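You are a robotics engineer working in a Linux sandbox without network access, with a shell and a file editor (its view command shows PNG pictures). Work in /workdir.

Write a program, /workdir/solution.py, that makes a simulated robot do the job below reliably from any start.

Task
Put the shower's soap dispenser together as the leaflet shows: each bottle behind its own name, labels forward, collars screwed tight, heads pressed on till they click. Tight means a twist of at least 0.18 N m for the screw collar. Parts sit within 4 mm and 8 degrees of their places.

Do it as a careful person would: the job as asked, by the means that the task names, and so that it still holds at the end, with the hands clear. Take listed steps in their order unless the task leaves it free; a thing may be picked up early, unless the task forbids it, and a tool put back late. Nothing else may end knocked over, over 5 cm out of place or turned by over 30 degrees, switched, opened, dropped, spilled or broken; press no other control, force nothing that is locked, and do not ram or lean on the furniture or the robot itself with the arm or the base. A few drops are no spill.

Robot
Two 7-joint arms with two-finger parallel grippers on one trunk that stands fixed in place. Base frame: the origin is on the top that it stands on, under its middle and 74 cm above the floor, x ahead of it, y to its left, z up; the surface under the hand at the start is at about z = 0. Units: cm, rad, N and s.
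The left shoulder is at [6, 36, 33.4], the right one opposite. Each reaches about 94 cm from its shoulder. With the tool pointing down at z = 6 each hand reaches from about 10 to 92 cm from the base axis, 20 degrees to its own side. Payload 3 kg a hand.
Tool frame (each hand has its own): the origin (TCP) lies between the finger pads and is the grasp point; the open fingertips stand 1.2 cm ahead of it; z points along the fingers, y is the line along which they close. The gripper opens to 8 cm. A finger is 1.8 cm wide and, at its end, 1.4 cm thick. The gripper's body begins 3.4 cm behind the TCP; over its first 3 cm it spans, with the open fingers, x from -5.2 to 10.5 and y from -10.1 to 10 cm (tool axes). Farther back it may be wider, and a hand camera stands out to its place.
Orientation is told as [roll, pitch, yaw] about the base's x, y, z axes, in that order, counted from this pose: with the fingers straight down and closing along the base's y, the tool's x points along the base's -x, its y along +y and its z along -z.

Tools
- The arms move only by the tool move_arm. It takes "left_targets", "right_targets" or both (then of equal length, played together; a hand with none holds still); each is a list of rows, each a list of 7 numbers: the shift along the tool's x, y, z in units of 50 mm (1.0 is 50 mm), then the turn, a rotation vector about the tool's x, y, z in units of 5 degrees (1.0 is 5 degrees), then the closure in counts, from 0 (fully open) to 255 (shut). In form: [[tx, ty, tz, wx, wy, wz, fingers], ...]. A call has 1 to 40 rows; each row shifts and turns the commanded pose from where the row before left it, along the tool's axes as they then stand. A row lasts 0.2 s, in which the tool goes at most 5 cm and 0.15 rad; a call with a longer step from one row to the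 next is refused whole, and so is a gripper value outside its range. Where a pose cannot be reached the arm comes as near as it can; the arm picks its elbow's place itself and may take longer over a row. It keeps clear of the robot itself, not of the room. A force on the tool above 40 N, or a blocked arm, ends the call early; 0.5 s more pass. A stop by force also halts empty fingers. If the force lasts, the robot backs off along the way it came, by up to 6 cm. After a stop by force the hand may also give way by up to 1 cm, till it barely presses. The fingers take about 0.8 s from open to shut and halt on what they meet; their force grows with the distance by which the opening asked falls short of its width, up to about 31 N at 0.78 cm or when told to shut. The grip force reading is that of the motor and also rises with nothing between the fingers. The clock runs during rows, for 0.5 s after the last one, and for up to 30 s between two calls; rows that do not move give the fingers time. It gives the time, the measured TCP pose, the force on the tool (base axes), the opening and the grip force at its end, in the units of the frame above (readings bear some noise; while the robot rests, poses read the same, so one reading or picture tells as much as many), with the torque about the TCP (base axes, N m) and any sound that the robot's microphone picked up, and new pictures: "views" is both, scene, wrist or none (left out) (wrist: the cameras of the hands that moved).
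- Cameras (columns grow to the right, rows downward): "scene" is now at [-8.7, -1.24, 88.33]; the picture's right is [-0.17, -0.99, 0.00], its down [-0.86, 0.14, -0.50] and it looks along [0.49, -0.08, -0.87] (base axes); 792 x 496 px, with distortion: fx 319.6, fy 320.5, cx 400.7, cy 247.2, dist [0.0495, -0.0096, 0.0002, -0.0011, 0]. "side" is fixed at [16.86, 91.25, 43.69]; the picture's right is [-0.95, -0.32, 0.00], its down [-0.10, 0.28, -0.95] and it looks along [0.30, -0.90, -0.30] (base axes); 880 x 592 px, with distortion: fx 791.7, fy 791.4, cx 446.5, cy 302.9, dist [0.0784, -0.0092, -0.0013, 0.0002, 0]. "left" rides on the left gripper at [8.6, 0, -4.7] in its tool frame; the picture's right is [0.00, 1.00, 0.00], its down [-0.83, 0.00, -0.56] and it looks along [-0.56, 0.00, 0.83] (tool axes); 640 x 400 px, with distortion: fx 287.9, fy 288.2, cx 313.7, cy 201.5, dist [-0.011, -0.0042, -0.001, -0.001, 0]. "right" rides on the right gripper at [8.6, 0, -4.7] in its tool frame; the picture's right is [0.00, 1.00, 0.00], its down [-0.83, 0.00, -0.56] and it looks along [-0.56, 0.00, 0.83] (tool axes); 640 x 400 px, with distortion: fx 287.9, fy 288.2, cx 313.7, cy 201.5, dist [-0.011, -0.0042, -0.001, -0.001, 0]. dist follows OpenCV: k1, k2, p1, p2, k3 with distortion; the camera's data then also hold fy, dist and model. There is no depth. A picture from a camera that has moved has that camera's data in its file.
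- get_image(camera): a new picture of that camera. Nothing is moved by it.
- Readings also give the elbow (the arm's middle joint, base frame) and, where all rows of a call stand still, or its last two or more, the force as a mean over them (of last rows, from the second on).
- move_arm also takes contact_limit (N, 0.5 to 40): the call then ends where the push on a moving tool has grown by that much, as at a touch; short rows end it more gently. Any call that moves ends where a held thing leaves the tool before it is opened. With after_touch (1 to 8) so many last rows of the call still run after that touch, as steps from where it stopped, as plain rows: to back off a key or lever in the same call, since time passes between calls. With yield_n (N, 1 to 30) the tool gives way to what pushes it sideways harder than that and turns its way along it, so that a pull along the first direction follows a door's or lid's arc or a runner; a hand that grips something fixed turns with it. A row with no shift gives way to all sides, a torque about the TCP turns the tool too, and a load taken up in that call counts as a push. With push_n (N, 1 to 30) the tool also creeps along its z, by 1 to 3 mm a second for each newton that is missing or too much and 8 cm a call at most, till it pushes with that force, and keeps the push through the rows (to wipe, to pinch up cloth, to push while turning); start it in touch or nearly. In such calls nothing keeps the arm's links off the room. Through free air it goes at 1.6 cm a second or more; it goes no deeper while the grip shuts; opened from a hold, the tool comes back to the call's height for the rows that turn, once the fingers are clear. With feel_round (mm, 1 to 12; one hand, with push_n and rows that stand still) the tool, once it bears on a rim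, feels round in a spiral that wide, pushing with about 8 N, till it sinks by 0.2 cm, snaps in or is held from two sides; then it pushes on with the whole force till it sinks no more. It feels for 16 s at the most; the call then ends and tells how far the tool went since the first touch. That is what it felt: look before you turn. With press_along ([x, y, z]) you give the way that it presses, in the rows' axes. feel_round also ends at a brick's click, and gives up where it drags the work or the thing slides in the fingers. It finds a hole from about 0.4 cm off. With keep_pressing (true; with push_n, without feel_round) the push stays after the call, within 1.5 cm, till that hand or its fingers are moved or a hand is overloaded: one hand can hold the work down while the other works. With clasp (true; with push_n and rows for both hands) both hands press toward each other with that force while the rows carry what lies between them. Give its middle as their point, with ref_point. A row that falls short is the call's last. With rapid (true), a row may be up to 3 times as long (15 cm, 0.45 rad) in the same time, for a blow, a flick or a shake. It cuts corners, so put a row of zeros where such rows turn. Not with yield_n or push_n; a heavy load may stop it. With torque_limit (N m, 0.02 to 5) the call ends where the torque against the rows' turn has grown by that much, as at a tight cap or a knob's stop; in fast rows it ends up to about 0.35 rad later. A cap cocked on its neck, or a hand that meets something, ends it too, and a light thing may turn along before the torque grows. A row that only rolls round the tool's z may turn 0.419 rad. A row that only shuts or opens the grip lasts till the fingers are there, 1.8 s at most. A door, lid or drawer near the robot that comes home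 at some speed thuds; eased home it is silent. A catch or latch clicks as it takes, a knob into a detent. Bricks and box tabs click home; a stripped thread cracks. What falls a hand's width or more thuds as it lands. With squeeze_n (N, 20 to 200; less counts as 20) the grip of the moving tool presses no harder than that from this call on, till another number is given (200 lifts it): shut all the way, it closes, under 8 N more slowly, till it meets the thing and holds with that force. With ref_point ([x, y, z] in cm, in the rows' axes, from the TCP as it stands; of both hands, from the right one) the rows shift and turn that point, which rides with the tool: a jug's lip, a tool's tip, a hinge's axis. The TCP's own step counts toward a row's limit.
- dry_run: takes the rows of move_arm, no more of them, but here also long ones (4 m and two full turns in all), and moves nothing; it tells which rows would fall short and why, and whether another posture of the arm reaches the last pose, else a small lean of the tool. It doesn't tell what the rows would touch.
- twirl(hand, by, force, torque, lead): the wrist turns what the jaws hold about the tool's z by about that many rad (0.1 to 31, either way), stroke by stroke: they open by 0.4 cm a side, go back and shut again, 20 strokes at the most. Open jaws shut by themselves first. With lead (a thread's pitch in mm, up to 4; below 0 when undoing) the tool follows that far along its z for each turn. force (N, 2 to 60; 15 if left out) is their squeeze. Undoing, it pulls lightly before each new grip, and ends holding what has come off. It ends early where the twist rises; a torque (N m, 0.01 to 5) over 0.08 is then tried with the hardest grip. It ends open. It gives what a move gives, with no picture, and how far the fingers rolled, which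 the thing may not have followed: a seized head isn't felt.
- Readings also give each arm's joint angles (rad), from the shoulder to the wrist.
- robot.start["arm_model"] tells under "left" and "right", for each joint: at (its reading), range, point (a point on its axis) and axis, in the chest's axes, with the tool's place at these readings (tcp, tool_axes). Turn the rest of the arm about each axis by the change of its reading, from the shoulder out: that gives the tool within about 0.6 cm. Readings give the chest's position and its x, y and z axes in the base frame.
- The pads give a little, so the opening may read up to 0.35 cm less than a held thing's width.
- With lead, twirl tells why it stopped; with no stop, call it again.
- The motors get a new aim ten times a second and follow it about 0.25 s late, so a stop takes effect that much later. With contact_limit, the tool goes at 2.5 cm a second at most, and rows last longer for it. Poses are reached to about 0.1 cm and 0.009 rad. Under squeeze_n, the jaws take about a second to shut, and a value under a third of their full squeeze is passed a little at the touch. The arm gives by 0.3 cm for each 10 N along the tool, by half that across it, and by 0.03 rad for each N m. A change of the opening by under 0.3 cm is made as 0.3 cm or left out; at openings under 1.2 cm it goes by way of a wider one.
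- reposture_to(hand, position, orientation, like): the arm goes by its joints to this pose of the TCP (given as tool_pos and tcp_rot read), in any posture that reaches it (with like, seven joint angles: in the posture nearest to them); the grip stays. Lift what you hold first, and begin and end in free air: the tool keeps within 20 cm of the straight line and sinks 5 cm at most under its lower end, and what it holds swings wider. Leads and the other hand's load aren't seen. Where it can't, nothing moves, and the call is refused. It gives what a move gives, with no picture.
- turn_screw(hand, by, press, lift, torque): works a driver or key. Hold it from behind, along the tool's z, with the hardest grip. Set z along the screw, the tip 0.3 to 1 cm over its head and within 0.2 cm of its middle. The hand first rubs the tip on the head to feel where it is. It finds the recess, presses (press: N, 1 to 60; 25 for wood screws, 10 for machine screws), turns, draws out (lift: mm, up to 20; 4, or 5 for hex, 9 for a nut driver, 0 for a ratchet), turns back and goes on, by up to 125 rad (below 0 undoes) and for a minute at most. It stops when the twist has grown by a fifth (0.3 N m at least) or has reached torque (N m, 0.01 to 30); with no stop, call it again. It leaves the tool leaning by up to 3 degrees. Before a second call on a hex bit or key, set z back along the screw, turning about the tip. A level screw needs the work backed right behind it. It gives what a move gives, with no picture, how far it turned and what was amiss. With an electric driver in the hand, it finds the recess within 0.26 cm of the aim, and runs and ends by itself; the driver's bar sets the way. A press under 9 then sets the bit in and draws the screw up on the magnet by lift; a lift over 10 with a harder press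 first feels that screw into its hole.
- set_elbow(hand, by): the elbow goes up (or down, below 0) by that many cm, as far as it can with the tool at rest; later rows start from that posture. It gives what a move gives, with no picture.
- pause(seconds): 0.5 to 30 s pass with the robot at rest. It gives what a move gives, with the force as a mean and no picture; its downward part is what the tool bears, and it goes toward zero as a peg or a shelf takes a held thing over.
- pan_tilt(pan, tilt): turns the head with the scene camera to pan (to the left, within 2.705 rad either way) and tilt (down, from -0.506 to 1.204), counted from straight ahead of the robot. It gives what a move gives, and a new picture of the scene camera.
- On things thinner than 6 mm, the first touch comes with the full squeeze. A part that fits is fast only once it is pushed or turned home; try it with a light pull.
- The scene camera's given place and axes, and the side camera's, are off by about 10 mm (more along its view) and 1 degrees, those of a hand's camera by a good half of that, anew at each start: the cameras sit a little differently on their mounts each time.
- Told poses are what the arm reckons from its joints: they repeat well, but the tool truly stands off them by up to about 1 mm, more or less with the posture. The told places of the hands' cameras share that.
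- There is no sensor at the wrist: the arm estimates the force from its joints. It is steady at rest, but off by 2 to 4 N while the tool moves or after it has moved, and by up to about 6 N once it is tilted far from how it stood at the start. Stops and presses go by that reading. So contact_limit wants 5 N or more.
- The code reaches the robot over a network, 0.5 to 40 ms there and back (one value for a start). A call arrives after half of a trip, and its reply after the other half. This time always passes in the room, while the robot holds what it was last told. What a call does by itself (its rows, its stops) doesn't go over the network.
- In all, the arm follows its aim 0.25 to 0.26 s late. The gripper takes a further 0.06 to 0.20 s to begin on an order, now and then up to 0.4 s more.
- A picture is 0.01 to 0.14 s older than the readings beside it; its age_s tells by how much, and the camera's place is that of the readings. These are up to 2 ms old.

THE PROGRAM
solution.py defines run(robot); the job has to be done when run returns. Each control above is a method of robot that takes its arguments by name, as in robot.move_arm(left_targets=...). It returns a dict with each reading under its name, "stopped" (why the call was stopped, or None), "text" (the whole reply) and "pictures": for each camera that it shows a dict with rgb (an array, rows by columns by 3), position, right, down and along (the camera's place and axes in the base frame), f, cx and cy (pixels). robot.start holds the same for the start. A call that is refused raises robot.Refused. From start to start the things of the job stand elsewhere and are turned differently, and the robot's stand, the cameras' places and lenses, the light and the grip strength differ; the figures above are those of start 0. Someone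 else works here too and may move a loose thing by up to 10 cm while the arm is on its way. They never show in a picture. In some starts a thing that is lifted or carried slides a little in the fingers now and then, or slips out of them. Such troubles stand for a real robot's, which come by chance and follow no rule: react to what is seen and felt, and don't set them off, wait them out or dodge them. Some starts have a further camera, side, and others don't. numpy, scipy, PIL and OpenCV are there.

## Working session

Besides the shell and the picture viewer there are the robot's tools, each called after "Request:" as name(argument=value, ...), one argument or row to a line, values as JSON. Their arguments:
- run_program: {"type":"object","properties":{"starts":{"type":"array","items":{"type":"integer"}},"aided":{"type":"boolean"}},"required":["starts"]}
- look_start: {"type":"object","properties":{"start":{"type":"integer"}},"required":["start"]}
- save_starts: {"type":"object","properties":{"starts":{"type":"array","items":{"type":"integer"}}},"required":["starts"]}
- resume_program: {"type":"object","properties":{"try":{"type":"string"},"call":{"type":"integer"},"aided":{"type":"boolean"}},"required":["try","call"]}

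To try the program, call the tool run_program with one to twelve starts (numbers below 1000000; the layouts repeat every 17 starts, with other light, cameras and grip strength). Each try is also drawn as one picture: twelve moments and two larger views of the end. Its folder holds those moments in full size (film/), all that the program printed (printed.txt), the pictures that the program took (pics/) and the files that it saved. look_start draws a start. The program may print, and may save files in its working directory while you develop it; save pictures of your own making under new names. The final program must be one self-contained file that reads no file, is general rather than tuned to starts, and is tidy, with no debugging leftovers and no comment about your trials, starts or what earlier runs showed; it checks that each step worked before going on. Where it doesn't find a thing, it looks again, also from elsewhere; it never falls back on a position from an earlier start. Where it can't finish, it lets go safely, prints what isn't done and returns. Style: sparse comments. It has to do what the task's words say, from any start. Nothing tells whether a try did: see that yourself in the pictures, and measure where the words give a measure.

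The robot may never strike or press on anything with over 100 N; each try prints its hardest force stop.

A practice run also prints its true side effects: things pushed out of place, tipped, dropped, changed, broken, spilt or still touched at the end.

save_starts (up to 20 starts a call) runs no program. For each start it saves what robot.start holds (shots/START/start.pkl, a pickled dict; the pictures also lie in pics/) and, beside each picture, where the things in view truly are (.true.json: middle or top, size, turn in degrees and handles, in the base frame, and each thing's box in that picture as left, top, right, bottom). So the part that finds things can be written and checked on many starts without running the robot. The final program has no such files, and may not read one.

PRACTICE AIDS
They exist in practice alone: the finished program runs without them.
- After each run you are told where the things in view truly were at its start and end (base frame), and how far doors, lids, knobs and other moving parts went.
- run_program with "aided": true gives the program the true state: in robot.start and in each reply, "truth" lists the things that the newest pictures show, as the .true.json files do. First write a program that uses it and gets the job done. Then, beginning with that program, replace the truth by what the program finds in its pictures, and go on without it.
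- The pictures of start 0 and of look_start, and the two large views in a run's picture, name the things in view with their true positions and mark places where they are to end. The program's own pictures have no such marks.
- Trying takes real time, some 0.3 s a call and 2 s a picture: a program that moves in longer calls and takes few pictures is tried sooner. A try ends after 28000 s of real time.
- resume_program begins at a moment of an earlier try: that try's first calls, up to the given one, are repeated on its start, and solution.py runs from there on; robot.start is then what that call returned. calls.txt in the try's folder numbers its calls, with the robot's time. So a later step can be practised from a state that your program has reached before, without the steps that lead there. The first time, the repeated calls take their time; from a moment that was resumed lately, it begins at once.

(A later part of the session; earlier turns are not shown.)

```bash
cd /workdir && ls -la . dev && cat dev/a_model.py
```

```text
.:
total 52
drwxr-xr-x  8 agent agent 4096 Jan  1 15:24 .
drwxr-xr-x 22 root  root  4096 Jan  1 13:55 ..
-rwxr-xr-x  1 agent agent   44 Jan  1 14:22 build.sh
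drwxr-xr-x  2 agent agent 4096 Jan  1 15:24 dev
-rw-r--r--  1 agent agent  610 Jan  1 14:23 m.py
drwxr-xr-x  2 agent agent 4096 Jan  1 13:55 pics
drwxr-xr-x  9 agent agent 4096 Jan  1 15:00 runs
drwxr-xr-x 19 agent agent 4096 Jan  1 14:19 shots
-rw-r--r--  1 agent agent 4849 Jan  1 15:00 solution.py
drwxr-xr-x  3 agent agent 4096 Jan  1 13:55 start0
drwxr-xr-x  2 agent agent 4096 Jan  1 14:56 v

dev:
total 56
drwxr-xr-x 2 agent agent  4096 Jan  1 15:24 .
drwxr-xr-x 8 agent agent  4096 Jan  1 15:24 ..
-rw-r--r-- 1 agent agent 12809 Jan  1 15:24 a_model.py
-rw-r--r-- 1 agent agent  2212 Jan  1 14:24 cam0.py
-rw-r--r-- 1 agent agent  1574 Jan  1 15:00 e1.py
-rw-r--r-- 1 agent agent   176 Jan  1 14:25 fix0.npy
-rw-r--r-- 1 agent agent  2186 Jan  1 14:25 t1.py
-rw-r--r-- 1 agent agent  1098 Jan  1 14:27 t2.py
-rw-r--r-- 1 agent agent  1316 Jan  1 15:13 t3.py
-rw-r--r-- 1 agent agent  1239 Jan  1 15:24 t4.py
-rw-r--r-- 1 agent agent  3275 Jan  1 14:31 x.py
"""Puts the shower's soap dispenser together: tray, bottles, dip pumps, collars, heads."""
from collections import namedtuple

import cv2
import numpy as np
from scipy.ndimage import map_coordinates, maximum_filter
from scipy.spatial.transform import Rotation

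# ---------------------------------------------------------------- poses (cm, degrees)

DOWN = np.diag([-1.0, 1.0, -1.0, 1.0])
UP = np.array([0.0, 0.0, 1.0])


def frame(x=0.0, y=0.0, z=0.0, yaw=0.0, pitch=0.0, roll=0.0):
    T = np.eye(4)
    T[:3, :3] = Rotation.from_euler("xyz", [roll, pitch, yaw], degrees=True).as_matrix()
    T[:3, 3] = x, y, z
    return T


def pointing(x, y, z, yaw=0.0, lean=0.0):
    """Tool pose with the fingers down, leaning about their closing line away from the camera."""
    return frame(x, y, z, yaw) @ DOWN @ frame(pitch=lean)


def twist(v):
    T = np.eye(4)
    T[:3, :3] = Rotation.from_rotvec(v[3:]).as_matrix()
    T[:3, 3] = v[:3]
    return T


def shifted(T, by):
    T = np.array(T)
    T[..., :3, 3] += by
    return T


def raised(T, dz):
    return shifted(T, dz * UP)


def carry(T, points):
    return points @ T[:3, :3].T + T[:3, 3]


def inv(T):
    return np.linalg.inv(T)


def yaw_of(T):
    return np.degrees(np.arctan2(T[1, 0], T[0, 0]))


def apart(A, B):
    """Distance and angle between two poses."""
    turn = Rotation.from_matrix(A[:3, :3].T @ B[:3, :3]).magnitude()
    return np.linalg.norm(A[:3, 3] - B[:3, 3]), np.degrees(turn)


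def unit(v):
    return v / np.maximum(np.linalg.norm(v, axis=-1, keepdims=True), 1e-9)


# ---------------------------------------------------------------- shapes

# A tint weighs log red, green and blue so that a shape stands out from what surrounds it.
LIGHT, DARK = (0.33, 0.34, 0.33), (-0.33, -0.34, -0.33)
PALE, BLACK, WOOD = (-0.6, 0.0, 1.0), (-1.0, 0.0, 0.45), (0.0, 1.2, -1.1)
COLOURS = {"green": (-0.7, 1.0, -0.3), "orange": (0.7, 0.0, -0.7), "blue": (-0.8, 0.0, 0.8)}


class Block:
    """A box with rounded upright edges and bevelled faces; with no height, a mark on a face."""

    def __init__(self, sx, sy, z0, z1, tint=None, x=0.0, y=0.0, radius=0.0, bevel=0.0, base=None):
        self.half = np.array([sx, sy, z1 - z0]) / 2
        self.pose = (np.eye(4) if base is None else base) @ frame(x, y, (z0 + z1) / 2)
        self.radius, self.tint, self.solid = radius, tint, z1 > z0
        angles = np.radians(np.arange(5.625, 360, 11.25))
        rim = np.c_[np.cos(angles), np.sin(angles)]
        rings = []
        for inset, z in ((bevel, self.half[2]), (0.0, self.half[2] - bevel)):
            r = max(radius - inset, 0.0)
            ring = np.sign(rim) * (self.half[:2] - inset - r) + r * rim
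            rings += [np.c_[ring, np.full(len(ring), side * z)] for side in (1, -1)]
        self.corners = carry(self.pose, np.unique(np.vstack(rings).round(4), axis=0))

    def distance(self, T, points):
        d = np.abs(carry(inv(T @ self.pose), points)) - self.half
        x, y = d[..., 0] + self.radius, d[..., 1] + self.radius
        flat = np.hypot(np.maximum(x, 0), np.maximum(y, 0)) + np.minimum(np.maximum(x, y), 0) - self.radius
        z = d[..., 2]
        return np.hypot(np.maximum(flat, 0), np.maximum(z, 0)) + np.minimum(np.maximum(flat, z), 0)

    def hides(self, T, points, eye, margin):
        back = inv(T @ self.pose)
        start, way = carry(back, points), unit(eye - points) @ back[:3, :3].T + 1e-9
        a, b = (-self.half - margin - start) / way, (self.half + margin - start) / way
        enter, leave = np.minimum(a, b).max(1), np.maximum(a, b).min(1)
        return (enter < leave) & (leave > 0.5 + margin) & (enter < np.linalg.norm(eye - points, axis=1))

    def skin(self, step=1.5):
        axes = [np.linspace(-h, h, int(np.ceil(2 * h / step)) + 1) for h in self.half]
        grid = np.stack(np.meshgrid(*axes), -1).reshape(-1, 3)
        return carry(self.pose, grid[(np.abs(grid) > self.half - 1e-6).any(1)])


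def disc(diameter, z0, z1, tint=None, **more):
    return Block(diameter, diameter, z0, z1, tint, radius=diameter / 2, **more)


def bottle_shape(tint):
    return [Block(5.0, 5.0, 0.0, 10.4, tint, radius=0.35, bevel=0.25), disc(2.35, 10.4, 12.2, tint, bevel=0.1),
            disc(1.7, 12.2, 12.2, DARK)]


# Each thing's front is its -y side.
WELLS = [(-7.8, 2.81), (0.0, 2.81), (7.8, 2.81)]
SLOT_Y = -3.42
BOARD = frame(y=-9.2, z=0.1, roll=60)
SHAPES = {
    "caddy": [Block(24.0, 13.0, 0.0, 3.6, PALE, radius=0.25, bevel=0.12), Block(20.2, 4.03, 3.55, 3.55, DARK, y=SLOT_Y)]
    + [Block(5.15, 5.15, 3.5, 3.5, DARK, x, y) for x, y in WELLS],
    "tray": [Block(20.0, 3.8, 0.0, 2.1, BLACK, radius=0.25, bevel=0.08)],
    "pump": [disc(0.55, -10.8, -3.0, PALE), disc(1.4, -2.6, 0.0, PALE), disc(2.3, 0.0, 0.2, PALE),
             disc(1.28, 0.2, 1.3, PALE), disc(1.12, 1.3, 3.25, PALE), disc(0.62, 3.25, 4.0, PALE)],
    "collar": [disc(3.35, 0.0, 1.9), disc(3.32, 1.9, 1.9, PALE), disc(1.4, 1.9, 1.9, DARK)],
    "head": [disc(2.15, 0.0, 2.1, BLACK, bevel=0.08), Block(0.6, 3.1, 1.42, 2.02, BLACK, y=-2.5, radius=0.25, bevel=0.17),
             disc(0.55, 1.05, 1.7, y=-3.85)],
    "stand": [Block(20.0, 4.4, 11.4, 12.2, WOOD), Block(20.0, 8.0, 0.0, 1.0, WOOD),
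              Block(1.0, 4.4, 1.0, 11.4, x=-9.5), Block(1.0, 4.4, 1.0, 11.4, x=9.5)],
    "leaflet": [Block(42.0, 30.2, -0.3, 0.3, PALE, y=15.1, base=BOARD), Block(42.0, 19.3, 0.0, 0.4),
                Block(34.0, 9.0, 0.0, 16.0, y=4.8)],
}
PUMP_PITCH, STAND_TOP = 6.0, 12.2
TRAY_Z, BOTTLE_Z, PUMP_Z = 2.8, 1.0, 13.2
COLLAR_START, COLLAR_END, THREAD_LEAD = 12.7, 11.75, 0.3
HEAD_START, HEAD_END = 17.0, 16.45

TABLE = (-4.0, 77.0, -62.0, 58.0)
FIXTURES = [disc(9.6, 0, 8), Block(22, 6, 7, 11, x=-3.5), Block(14, 6, 11, 95, x=-5), Block(20, 400, 0, 200, x=95)]
for side in (36, -36):
    FIXTURES += [disc(14, 0, 12, x=6, y=side), disc(12.6, 12, 39, x=6, y=side), Block(20, 19.5, 0, 2.5, x=-2, y=side),
                 Block(16, 16, 0, 12, x=-2, y=side)]

PALM = [Block(5.6, 20.2, -10.5, -3.5), Block(2.6, 4.4, -9.0, -3.9, x=-3.9), Block(3.8, 3.6, -7.6, -3.4, x=8.7),
        Block(5.0, 2.0, -10.5, -6.0, x=5.0), Block(2.0, 7.0, -13.5, -10.5, y=7.0), Block(2.0, 7.0, -13.5, -10.5, y=-7.0)]
PALM_SKIN = np.vstack([block.skin(1.4) for block in PALM])


def fingers(width):
    return [Block(sx, sy, z0, z1, y=side * (width / 2 + gap + sy / 2)) for side in (1, -1)
            for sx, sy, gap, z0, z1 in ((1.8, 1.45, 0.0, -0.9, 1.2), (2.1, 2.0, 0.5, -3.5, -0.9))]


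class Thing:
    def __init__(self, kind, pose=None, colour=None):
        self.kind, self.pose, self.colour = kind, pose, colour
        self.shape = bottle_shape(COLOURS[colour]) if colour else SHAPES[kind]
        self.name = f"{colour} {kind}" if colour else kind

    def solids(self):
        return [] if self.pose is None else [(block, self.pose) for block in self.shape if block.solid]

    def skin(self):
        return np.vstack([block.skin() for block in self.shape if block.solid])


def clearance(points, radii, solids):
    """The least gap between each set of balls (sets, balls, 3) and the solids."""
    least = np.full(len(points), 99.0)
    low, high = points.min(1) - 12, points.max(1) + 12
    for block, T in solids:
        corners = carry(T, block.corners)
        near = ((low < corners.max(0)) & (high > corners.min(0))).all(1)
        if near.any():
            least[near] = np.minimum(least[near], (block.distance(T, points[near]) - radii).min(1))
    return least


def hidden(points, eye, solids, margin=0.1):
    out = np.zeros(len(points), bool)
    for block, T in solids:
        out |= block.hides(T, points, eye, margin)
    return out


# ---------------------------------------------------------------- kinematics

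class Chain:
    """An arm's joints, from the robot's own arm model."""

    def __init__(self, start, name):
        model = start["arm_model"][name]
        chest = np.eye(4)
        chest[:3, :3], chest[:3, 3] = np.array(start["chest axes"]).T, start["chest position"]
        self.at = np.array(model["at"])
        self.low, self.high = np.array(model["range"]).T
        self.points = carry(chest, np.array(model["point"]))
        self.axes = unit(np.array(model["axis"]) @ chest[:3, :3].T)
        self.tool = np.eye(4)
        self.tool[:3, :3] = Rotation.from_matrix(np.array(model["tool_axes"]).T).as_matrix()
        self.tool[:3, 3] = model["tcp"]
        self.tool = chest @ self.tool
        self.cross = np.cross(self.axes[:, None], np.eye(3)).transpose(0, 2, 1)

    def forward(self, q):
        turn = (q - self.at)[..., None, None]
        spins = np.eye(3) + np.sin(turn) * self.cross + (1 - np.cos(turn)) * (self.cross @ self.cross)
        R, t = np.broadcast_to(np.eye(3), (len(q), 3, 3)), np.zeros((len(q), 3))
        points, axes = [], []
        for j in range(7):
            points.append(R @ self.points[j] + t)
            axes.append(R @ self.axes[j])
            R = R @ spins[:, j]
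            t = points[-1] - R @ self.points[j]
        tool = np.tile(np.eye(4), (len(q), 1, 1))
        tool[:, :3, :3], tool[:, :3, 3] = R @ self.tool[:3, :3], R @ self.tool[:3, 3] + t
        return np.stack(points, 1), np.stack(axes, 1), tool

    def guess(self, goals, swivel):
        way = goals[:, :3, 3] - 12 * goals[:, :3, 2] - self.points[0]
        q = np.tile([0.0, 0.1, swivel, 2.2, 0.0, 0.85, 0.0], (len(goals), 1))
        q[:, 0] = np.arctan2(way[:, 1], way[:, 0]) * np.sign(self.axes[0, 2]) - swivel
        _, axes, tool = self.forward(q)
        have, want = tool[:, :3, 1], goals[:, :3, 1]
        roll = np.arctan2((np.cross(have, want) * axes[:, 6]).sum(1), (have * want).sum(1))
        middle = (self.low[6] + self.high[6]) / 2
        q[:, 6] = middle + (roll - middle + np.pi) % (2 * np.pi) - np.pi
        return q

    def solve(self, goals, seed, rounds=24):
        """Postures near the seed that reach the goals, and their strain (infinite if out of reach)."""
        q = np.array(np.broadcast_to(seed, (len(goals), 7)))
        ease = np.array([0.0, 0.0, 0.4, 0.0, 0.3, 0.0, 0.0])
        for _ in range(rounds):
            points, axes, tool = self.forward(q)
            turn = Rotation.from_matrix(goals[:, :3, :3] @ tool[:, :3, :3].transpose(0, 2, 1)).as_rotvec()
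            error = np.c_[goals[:, :3, 3] - tool[:, :3, 3], 30 * turn]
            J = np.concatenate([np.cross(axes, tool[:, None, :3, 3] - points), 30 * axes], 2)
            over = q - np.clip(q, self.low + 0.22, self.high - 0.22)
            stiff = 12.0 * (over != 0)
            H = J @ J.transpose(0, 2, 1) + (ease + stiff + 1.5)[..., None] * np.eye(7)
            step = np.linalg.solve(H, J @ error[..., None] - (ease * q + stiff * over)[..., None])[..., 0]
            q = q + step / np.maximum(1, np.abs(step).max(1, keepdims=True) / 0.35)
        spare = np.minimum(q - self.low, self.high - q).min(1)
        strain = 0.5 * (q[:, 2] ** 2 + q[:, 4] ** 2) + 40 * np.maximum(0.3 - spare, 0) ** 2 + 6 * np.maximum(0.95 - q[:, 3], 0)
        good = (np.linalg.norm(error, axis=1) < 0.25) & (spare > 0.05) & (q[:, 3] > 0.62)
        return q, np.where(good, strain, np.inf)

    def reach(self, goals):
        tries = [self.solve(goals, self.guess(goals, swivel)) for swivel in (0.0, 0.7, -0.7)]
        q, strain = np.array([t[0] for t in tries]), np.array([t[1] for t in tries])
        best, each = (strain + [[0.0], [0.05], [0.05]]).argmin(0), np.arange(len(goals))
        return q[best, each], strain[best, each]

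    def balls(self, q, whole=False):
        """Balls that cover the arm from the elbow (or the shoulder) to the hand's flange."""
        p, a, tool = self.forward(q)
        tcp, along = tool[:, :3, 3], tool[:, :3, 2]
        shoulder, elbow, wrist = p[:, 1], p[:, 3], p[:, 5]
        fore = a[:, 4] * np.sign(((wrist - elbow) * a[:, 4]).sum(1, keepdims=True))
        balls = [(tcp - d * along, r) for d, r in ((14.0, 5.0), (18.0, 5.0), (22.0, 5.0), (25.5, 4.8))]
        balls += [(carry_all(tool, [x, y, -13.5]), 3.0) for x, y in ((-4.4, 4.4), (-4.4, -4.4))]
        balls += [(wrist - d * fore + s * a[:, 5], 5.2) for d, s in ((0, 0), (0, 6.5), (0, -6.5), (8, 4), (8, -4))]
        balls += [(wrist - d * fore, 6.5) for d in (15, 22, 29)] + [(elbow + s * a[:, 3], 6.2) for s in (5, -5)]
        if whole:
            balls += [(shoulder + s * a[:, 1] - d * UP, 6.0) for s, d in ((7, 0), (-7, 0), (4, 8), (-4, 8))]
            balls += [(shoulder + f * (elbow - shoulder), 7.5) for f in (0.25, 0.5, 0.75)]
        return np.stack([b[0] for b in balls], 1), np.array([b[1] for b in balls]), tool


def carry_all(poses, points):
    points = np.asarray(points, float)
    if points.ndim == 1:
        return poses[:, :3, :3] @ points + poses[:, :3, 3]
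    return points @ poses[:, :3, :3].transpose(0, 2, 1) + poses[:, None, :3, 3]
```

```bash
cd /workdir && cat dev/x.py && cat dev/cam0.py && cat dev/t1.py && cat build.sh m.py
```

```text
import numpy as np, pickle, time
from scipy.spatial.transform import Rotation as Rot
R0 = np.diag([-1., 1., -1.])
def ori(yaw, tilt=0.):
    return Rot.from_euler('z', yaw, degrees=True).as_matrix() @ R0 @ Rot.from_euler('y', tilt, degrees=True).as_matrix()
class X:
    def __init__(s, robot):
        s.r = robot; s.last = robot.start; s.g = {h: int(round(255*(1-robot.start[h+'_width']/8.0))) if robot.start[h+'_width']>7.9 else 255 for h in ('left','right')}; s.log=[]
        for h in s.g: s.g[h]=max(0,s.g[h])
        s.cmd={h:s.pose(h) for h in s.g}; s.track=True
    def pose(s, h):
        return np.array(s.last[h+'_tool_pos']), Rot.from_euler('xyz', s.last[h+'_tcp_rot']).as_matrix() @ R0
    def rows(s, h, p, R, step=4.0, n=None):
        p0, Ra = s.cmd[h] if s.track else s.pose(h); p=np.array(p,float)
        rv = Rot.from_matrix(Ra.T @ R).as_rotvec()
        n = n or max(1, int(np.ceil(max(np.linalg.norm(p-p0)/step, np.linalg.norm(rv)/0.13))))
        rows = []
        for i in range(n):
            Ri = Ra @ Rot.from_rotvec(rv*i/n).as_matrix()
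            rows.append([*map(float,(Ri.T @ (p-p0)/n/5)), *map(float,np.degrees(rv/n)/5), s.g[h]])
        return rows
    def call(s, name, **k):
        r = getattr(s.r, name)(**k)
        if 'left_tool_pos' in r: s.last = r
        return r
    def go(s, h, p, R=None, step=4.0, **k):
        if R is None: R = s.cmd[h][1]
        rows = s.rows(h, p, R, step)
        for i in range(0, len(rows), 40):
            r = s.call('move_arm', **{h+'_targets': rows[i:i+40]}, **k)
            if r['stopped']: break
        q, Q = s.pose(h)
        s.cmd[h]=(q,Q) if r['stopped'] or np.linalg.norm(q-p)>1 else (np.array(p,float),R)
        print('go', h, np.round(p,2), '->', q, 'ang', round(np.degrees(Rot.from_matrix(Q.T@R).magnitude()),2), 'F', r[h+'_contact_force'], 'w', r[h+'_width'], 'q', r[h+'_joint angles'], r['stopped'])
        return r
    def grip(s, h, width, **k):
        s.g[h] = int(round(np.clip(255*(1-width/8.0),0,255)))
        r = s.call('move_arm', **{h+'_targets': [[0,0,0,0,0,0,s.g[h]]]}, **k)
        print('grip', h, width, r[h+'_width'], r[h+'_grip_force'], r['stopped'])
        return r
    def snap(s, h, tag=''):
        s.call('pause',seconds=.5)
        r = s.call('get_image', camera=h)
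        s.log.append((tag, h, {k:v for k,v in r.items()}, s.last))
        return r
    def view(s, h, target, dist, yaw, tilt, tag=''):
        R = ori(yaw, tilt)
        al = R @ np.array([-.56,0,.83]); al/=np.linalg.norm(al)
        p = np.array(target) - dist*al - R @ np.array([8.6,0,-4.7])
        s.go(h, p, R); return s.snap(h, tag)
    def save(s, name='log.pkl'):
        pickle.dump(s.log, open(name,'wb'))
def Rz(a): return Rot.from_euler('z',a,degrees=True).as_matrix()
def truth(x,name=None,cam='scene'):
    r=x.call('get_image',camera=cam)
    T=[t for t in r['truth'] if name is None or name in t['name']]
    return T
def tell(x,name,cam="scene"):
    for t in [t for t in truth(x,name,cam) if t["centre"][2]>3 and t["centre"][1]>-20 and "leaf" not in t["name"] or "caddy" in t["name"]]: print('   TRUE',t['name'],t['centre'],t['yaw'],t['tilt'],t['foot_top_z'])
def touch(x,h,dz,lim=6,**k):
    p,R=x.cmd[h]
    return x.go(h,p+[0,0,-dz],R,step=.3,contact_limit=lim,**k)
import numpy as np, cv2, pickle
from scipy.spatial.transform import Rotation as Rot
from scipy.ndimage import map_coordinates
from scipy.optimize import least_squares
def Rz(a): return Rot.from_euler('z',a,degrees=True).as_matrix()
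class V:
    def __init__(s,pic,fix=None):
        s.pic=pic; s.rgb=pic['rgb']; s.fix=np.zeros(6) if fix is None else fix
        A=np.array([pic['right'],pic['down'],pic['along']]).T; u,_,vt=np.linalg.svd(A); s.A0=u@vt; s.C0=np.array(pic['position'])
        s.g=s.rgb.astype(np.float32).mean(2)
    def pose(s,fix=None):
        f=s.fix if fix is None else fix
        return s.C0+s.A0@f[:3], s.A0@Rot.from_rotvec(f[3:]).as_matrix()
    def proj(s,P,fix=None):
        C,A=s.pose(fix); Q=(np.asarray(P)-C)@A; x=Q[...,0]/Q[...,2]; y=Q[...,1]/Q[...,2]
        k1,k2,p1,p2,k3=s.pic['dist']; r=x*x+y*y; d=1+r*(k1+r*(k2+r*k3))
        return np.stack([s.pic['f']*(x*d+2*p1*x*y+p2*(r+2*x*x))+s.pic['cx'], s.pic['fy']*(y*d+p1*(r+2*y*y)+2*p2*x*y)+s.pic['cy']],-1)
    def ray(s,uv):
        p=s.pic;K=np.array([[p['f'],0,p['cx']],[0,p['fy'],p['cy']],[0,0,1]])
        n=cv2.undistortPoints(np.array(uv,float).reshape(-1,1,2),K,np.array(p['dist'],float)).reshape(-1,2)
        C,A=s.pose(); return C,np.c_[n,np.ones(len(n))]@A.T
    def plane(s,O,ex,ey,hw,hh,res):
        a=np.arange(-hw,hw+1e-6,res);b=np.arange(-hh,hh+1e-6,res)
        P=np.array(O)+a[None,:,None]*np.array(ex)+b[:,None,None]*np.array(ey)
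        uv=s.proj(P).astype(np.float32); return cv2.remap(s.rgb,uv[...,0],uv[...,1],cv2.INTER_CUBIC)
def grid(im,hw,hh,res,step=1):
    im=im.copy()
    for a in np.arange(-int(hw),int(hw)+.01,step):
        for b in np.arange(-int(hh),int(hh)+.01,step):
            cv2.circle(im,(int(round((a+hw)/res)),int(round((b+hh)/res))),1,(255,0,0) if (a and b) else (0,255,255),-1)
    return im
def load(run): return pickle.load(open(f'/workdir/runs/{run}/log.pkl','rb'))
def show(ims,f,cols=2):
    H=max(i.shape[0] for i in ims);W=max(i.shape[1] for i in ims)
    ims=[cv2.copyMakeBorder(i,0,H-i.shape[0],0,W-i.shape[1],0) for i in ims]
    while len(ims)%cols: ims.append(ims[0]*0)
    cv2.imwrite(f,np.vstack([np.hstack(ims[i:i+cols]) for i in range(0,len(ims),cols)])[...,::-1])
from cam0 import *
L=load('003_start0')
vs=[V(r['pictures'][h]) for t,h,r,l in L if t=='caddy']
print(L[2][2]['truth'][:2])
for t,h,r,l in L[:5]:
    v=V(r['pictures'][h]); R=Rot.from_euler('xyz',l[h+'_tcp_rot']).as_matrix()@np.diag([-1,1,-1])
    print(np.round(R.T@(v.C0-l[h+'_tool_pos']),2),np.round((R.T@v.A0).T.ravel(),4))
def rect(cx,cy,w,h,z,sg,n=12):
    out=[]
    for ax,s in ((0,1),(0,-1),(1,1),(1,-1)):
        t=np.linspace(-.4,.4,n); P=np.zeros((n,3));P[:,2]=z;N=np.zeros((n,3));N[:,ax]=s*sg
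        if ax==0: P[:,0]=cx+s*w/2;P[:,1]=cy+t*h
        else: P[:,1]=cy+s*h/2;P[:,0]=cx+t*w
        out.append((P,N))
    return np.vstack([o[0] for o in out]),np.vstack([o[1] for o in out])
def model(d):
    W,H,pitch,wy,ww,sy,sw,sh,z=d
    parts=[rect(0,0,W,H,z,1,20)]+[rect(i*pitch,wy,ww,ww,z,-1,8) for i in (-1,0,1)]+[rect(0,sy,sw,sh,z,-1)]
    return np.vstack([o[0] for o in parts]),np.vstack([o[1] for o in parts])
x=np.r_[np.zeros(6),42,-4.3,-81, 24,13,7.85,2.7,5.3,-3.4,20.4,4.2,3.6]
def world(x):
    P,N=model(x[9:]);R=Rz(x[8]);return P@R.T+[x[6],x[7],0],N@R.T
for it,rg in enumerate([12,8,5,3,2,2]):
    obs=[];P,N=world(x)
    for v in vs:
        uv=v.proj(P,x[:6]);T=np.cross(N,[0,0,1]);t=v.proj(P+.01*T,x[:6])-uv;t/=np.linalg.norm(t,axis=1)[:,None];n=t[:,::-1]*[1,-1]
        n*=np.sign(((v.proj(P+.01*N,x[:6])-uv)*n).sum(1))[:,None]
        s=np.arange(-rg-1,rg+1.01,.25);S=uv[:,None]+s[None,:,None]*n[:,None]
        pr=sum(map_coordinates(v.g,[S[...,1]+k*t[:,1:2],S[...,0]+k*t[:,0:1]],order=3) for k in (-1,0,1))/3
        g=pr[:,:-4]-pr[:,4:];k=g.argmax(1);ok=(g.max(1)>5)&(k>0)&(k<g.shape[1]-1)
        obs.append((uv+s[k+2][:,None]*n,n,ok))
    x0=x.copy()
    def res(x):
        P,N=world(x)
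        return np.concatenate([((v.proj(P,x[:6])-e)*n).sum(1)[ok] for v,(e,n,ok) in zip(vs,obs)]+[(x[9:]-x0[9:])*(100 if it<2 else .1),[(x[17]-3.6)*100,(x[11]-7.8)*1000]])
    r=least_squares(res,x,loss='soft_l1',f_scale=.3);x=r.x
    print(np.round(x,4),np.median(abs(r.fun)),len(r.fun))
np.save('dev/fix0.npy',x[:6])
R=Rz(x[8]);ims=[]
for v in vs:
    v.fix=x[:6];ims.append(grid(v.plane([x[6],x[7],3.6],R[:,0],-R[:,1],13,8,1/30),13,8,1/30))
show(ims,'v/a.png')
#!/bin/bash
cat "$@" > /workdir/solution.py
import sys,cv2,numpy as np
# m.py out cols scale files...
out,cols,sc=sys.argv[1],int(sys.argv[2]),float(sys.argv[3])
ims=[cv2.resize(cv2.imread(f),None,fx=sc,fy=sc,interpolation=cv2.INTER_CUBIC if sc>1 else cv2.INTER_AREA) for f in sys.argv[4:]]
H=max(i.shape[0] for i in ims);W=max(i.shape[1] for i in ims)
ims=[cv2.copyMakeBorder(i,0,H-i.shape[0],0,W-i.shape[1],0) for i in ims]
for i,f in zip(ims,sys.argv[4:]): cv2.putText(i,f.split('/')[-1][:22],(3,12),0,0.45,(0,255,255),1)
while len(ims)%cols: ims.append(ims[0]*0)
cv2.imwrite(out,np.vstack([np.hstack(ims[i:i+cols]) for i in range(0,len(ims),cols)]))
```

```bash
cd /workdir && python m.py v/a.png 2 1.0 shots/0/pics/000_scene.png shots/0/pics/000_side.png shots/0/pics/000_left.png shots/0/pics/000_right.png && ls runs/* && cat shots/0/pics/000_scene.true.json | head -60; cat dev/t4.py
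```

```text
runs/002_start1:
pics

runs/003_start0:
calls.txt
film
film.png
log.pkl
pics
printed.txt
solution.py

runs/004_start0:
calls.txt
film
film.png
log.pkl
pics
printed.txt
solution.py

runs/005_start0:
calls.txt
film
film.png
log.pkl
pics
printed.txt
solution.py

runs/006_start0:
calls.txt
film
film.png
log.pkl
pics
printed.txt
solution.py

runs/007_start0:
calls.txt
film
film.png
log.pkl
pics
printed.txt
solution.py

runs/008_start0:
calls.txt
film
film.png
log.pkl
pics
printed.txt
solution.py
{"time_s": 0.0, "things": [{"name": "dispenser caddy", "centre": [42.0, -4.3, 1.8], "size": [24.0, 13.0, 3.6], "yaw": -81.0, "tilt": 0, "foot_top_z": [0.0, 3.6], "box": [350, 213, 436, 274]}, {"name": "drip tray", "centre": [23.5, -9.1, 1.1], "size": [20.0, 3.8, 2.1], "yaw": -56.0, "tilt": 0, "foot_top_z": [0.0, 2.1], "box": [390, 268, 447, 325]}, {"name": "green dispenser bottle", "centre": [40.4, 29.0, 6.1], "size": [5.0, 5.0, 12.2], "yaw": 90.0, "tilt": 0, "foot_top_z": [0.0, 12.2], "box": [265, 243, 295, 275]}, {"name": "dip pump", "centre": [54.7, -25.4, 8.8], "size": [2.3, 2.3, 14.8], "yaw": -110.0, "tilt": 0, "foot_top_z": [1.4, 16.2], "box": [448, 169, 457, 202]}, {"name": "orange dispenser bottle", "centre": [30.8, 24.3, 6.1], "size": [5.0, 5.0, 12.2], "yaw": -74.0, "tilt": 0, "foot_top_z": [0.0, 12.2], "box": [280, 269, 312, 304]}, {"name": "dip pump", "centre": [52.6, -31.0, 8.8], "size": [2.3, 2.3, 14.8], "yaw": -110.0, "tilt": 0, "foot_top_z": [1.4, 16.2], "box": [466, 171, 476, 204]}, {"name": "blue dispenser bottle", "centre": [46.9, 15.7, 6.1], "size": [5.0, 5.0, 12.2], "yaw": -105.0, "tilt": 0, "foot_top_z": [0.0, 12.2], "box": [312, 217, 338, 249]}, {"name": "dip pump", "centre": [50.5, -36.6, 8.8], "size": [2.3, 2.3, 14.8], "yaw": -110.0, "tilt": 0, "foot_top_z":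 [1.4, 16.2], "box": [485, 174, 497, 206]}, {"name": "screw collar", "centre": [35.5, -23.5, 1.0], "size": [3.4, 3.4, 1.9], "yaw": 98.0, "tilt": 0, "foot_top_z": [0.0, 1.9], "box": [452, 246, 463, 258]}, {"name": "pump head", "centre": [23.3, -24.6, 1.1], "size": [2.2, 5.2, 2.1], "yaw": -113.0, "tilt": 0, "foot_top_z": [0.0, 2.1], "box": [468, 278, 477, 295]}, {"name": "screw collar", "centre": [35.1, -29.9, 1.0], "size": [3.4, 3.4, 1.9], "yaw": 73.0, "tilt": 0, "foot_top_z": [0.0, 1.9], "box": [472, 243, 485, 256]}, {"name": "pump head", "centre": [34.6, -36.5, 1.1], "size": [2.2, 5.2, 2.1], "yaw": -100.0, "tilt": 0, "foot_top_z": [0.0, 2.1], "box": [495, 239, 504, 254]}, {"name": "screw collar", "centre": [41.5, -40.3, 1.0], "size": [3.4, 3.4, 1.9], "yaw": 88.0, "tilt": 0, "foot_top_z": [0.0, 1.9], "box": [498, 221, 511, 233]}, {"name": "pump head", "centre": [25.3, -38.2, 1.1], "size": [2.2, 5.2, 2.1], "yaw": -62.0, "tilt": 0, "foot_top_z": [0.0, 2.1], "box": [508, 265, 523, 280]}, {"name": "pump stand", "centre": [52.6, -31.0, 6.1], "size": [20.0, 8.0, 12.2], "yaw": -110.0, "tilt": 0, "foot_top_z": [0.0, 12.2], "box": [435, 172, 506, 219]}, {"name": "leaflet", "centre": [68.0, 25.6, 13.3], "size": [42.0, 19.3, 26.5], "yaw": -88.0, "tilt": 0, "foot_top_z": [0.0, 26.5], "box": [188, 117, 361, 229]}]}exec(open('/workdir/dev/a_model.py').read())
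import pickle,time
for s in range(17):
    st=pickle.load(open(f'shots/{s}/start.pkl','rb'))
    out=[]
    for h in ('left','right'):
        p=st['pictures'][h];C=np.eye(4);C[:3,:3]=np.array([p['right'],p['down'],p['along']]).T;C[:3,3]=p['position']
        T=frame(*st[h+'_tool_pos'],*np.degrees(st[h+'_tcp_rot'][::-1]))@DOWN
        M=inv(T)@C; out+=[M[:3,3].round(2),M[:3,2].round(3),p['f'],p['rgb'].shape[:2]]
    print(s,*out,st['pictures']['side']['position'].round())
st=pickle.load(open(f'shots/0/start.pkl','rb'))
c=Chain(st,'right')
q=np.array([[-1.384, -0.539, 1.642, 2.925, 1.487, 0.698, -2.529],[0.599, 0.339, 0.133, 2.536, -0.169, 0.274, -0.845]])
print(c.forward(q)[2][:,:3,3], '[34.65 -36.34 7.33] [38.59 -4.9 4.98]')
print(Chain(st,'left').forward(np.array([[2.395, 0.791, -1.836, 2.454, 0.853, 1.127, 0.778]]))[2][:,:3,3],'42.01  9.92 25.07')
t=time.time()
rs=np.arange(12,90,2.)
for z,lean in [(1.5,0),(9.5,0),(18,0),(1.5,30),(9.5,30),(18,30)]:
  for yaw in (0,180):
    g=np.array([pointing(6+r,-36,z,yaw,lean) for r in rs]);q,s=c.reach(g);ok=np.isfinite(s);print(z,lean,yaw,rs[ok][[0,-1]],ok.sum(),q[ok][0].round(2),s[ok][0].round(2))
print(time.time()-t,len(PALM_SKIN))
```

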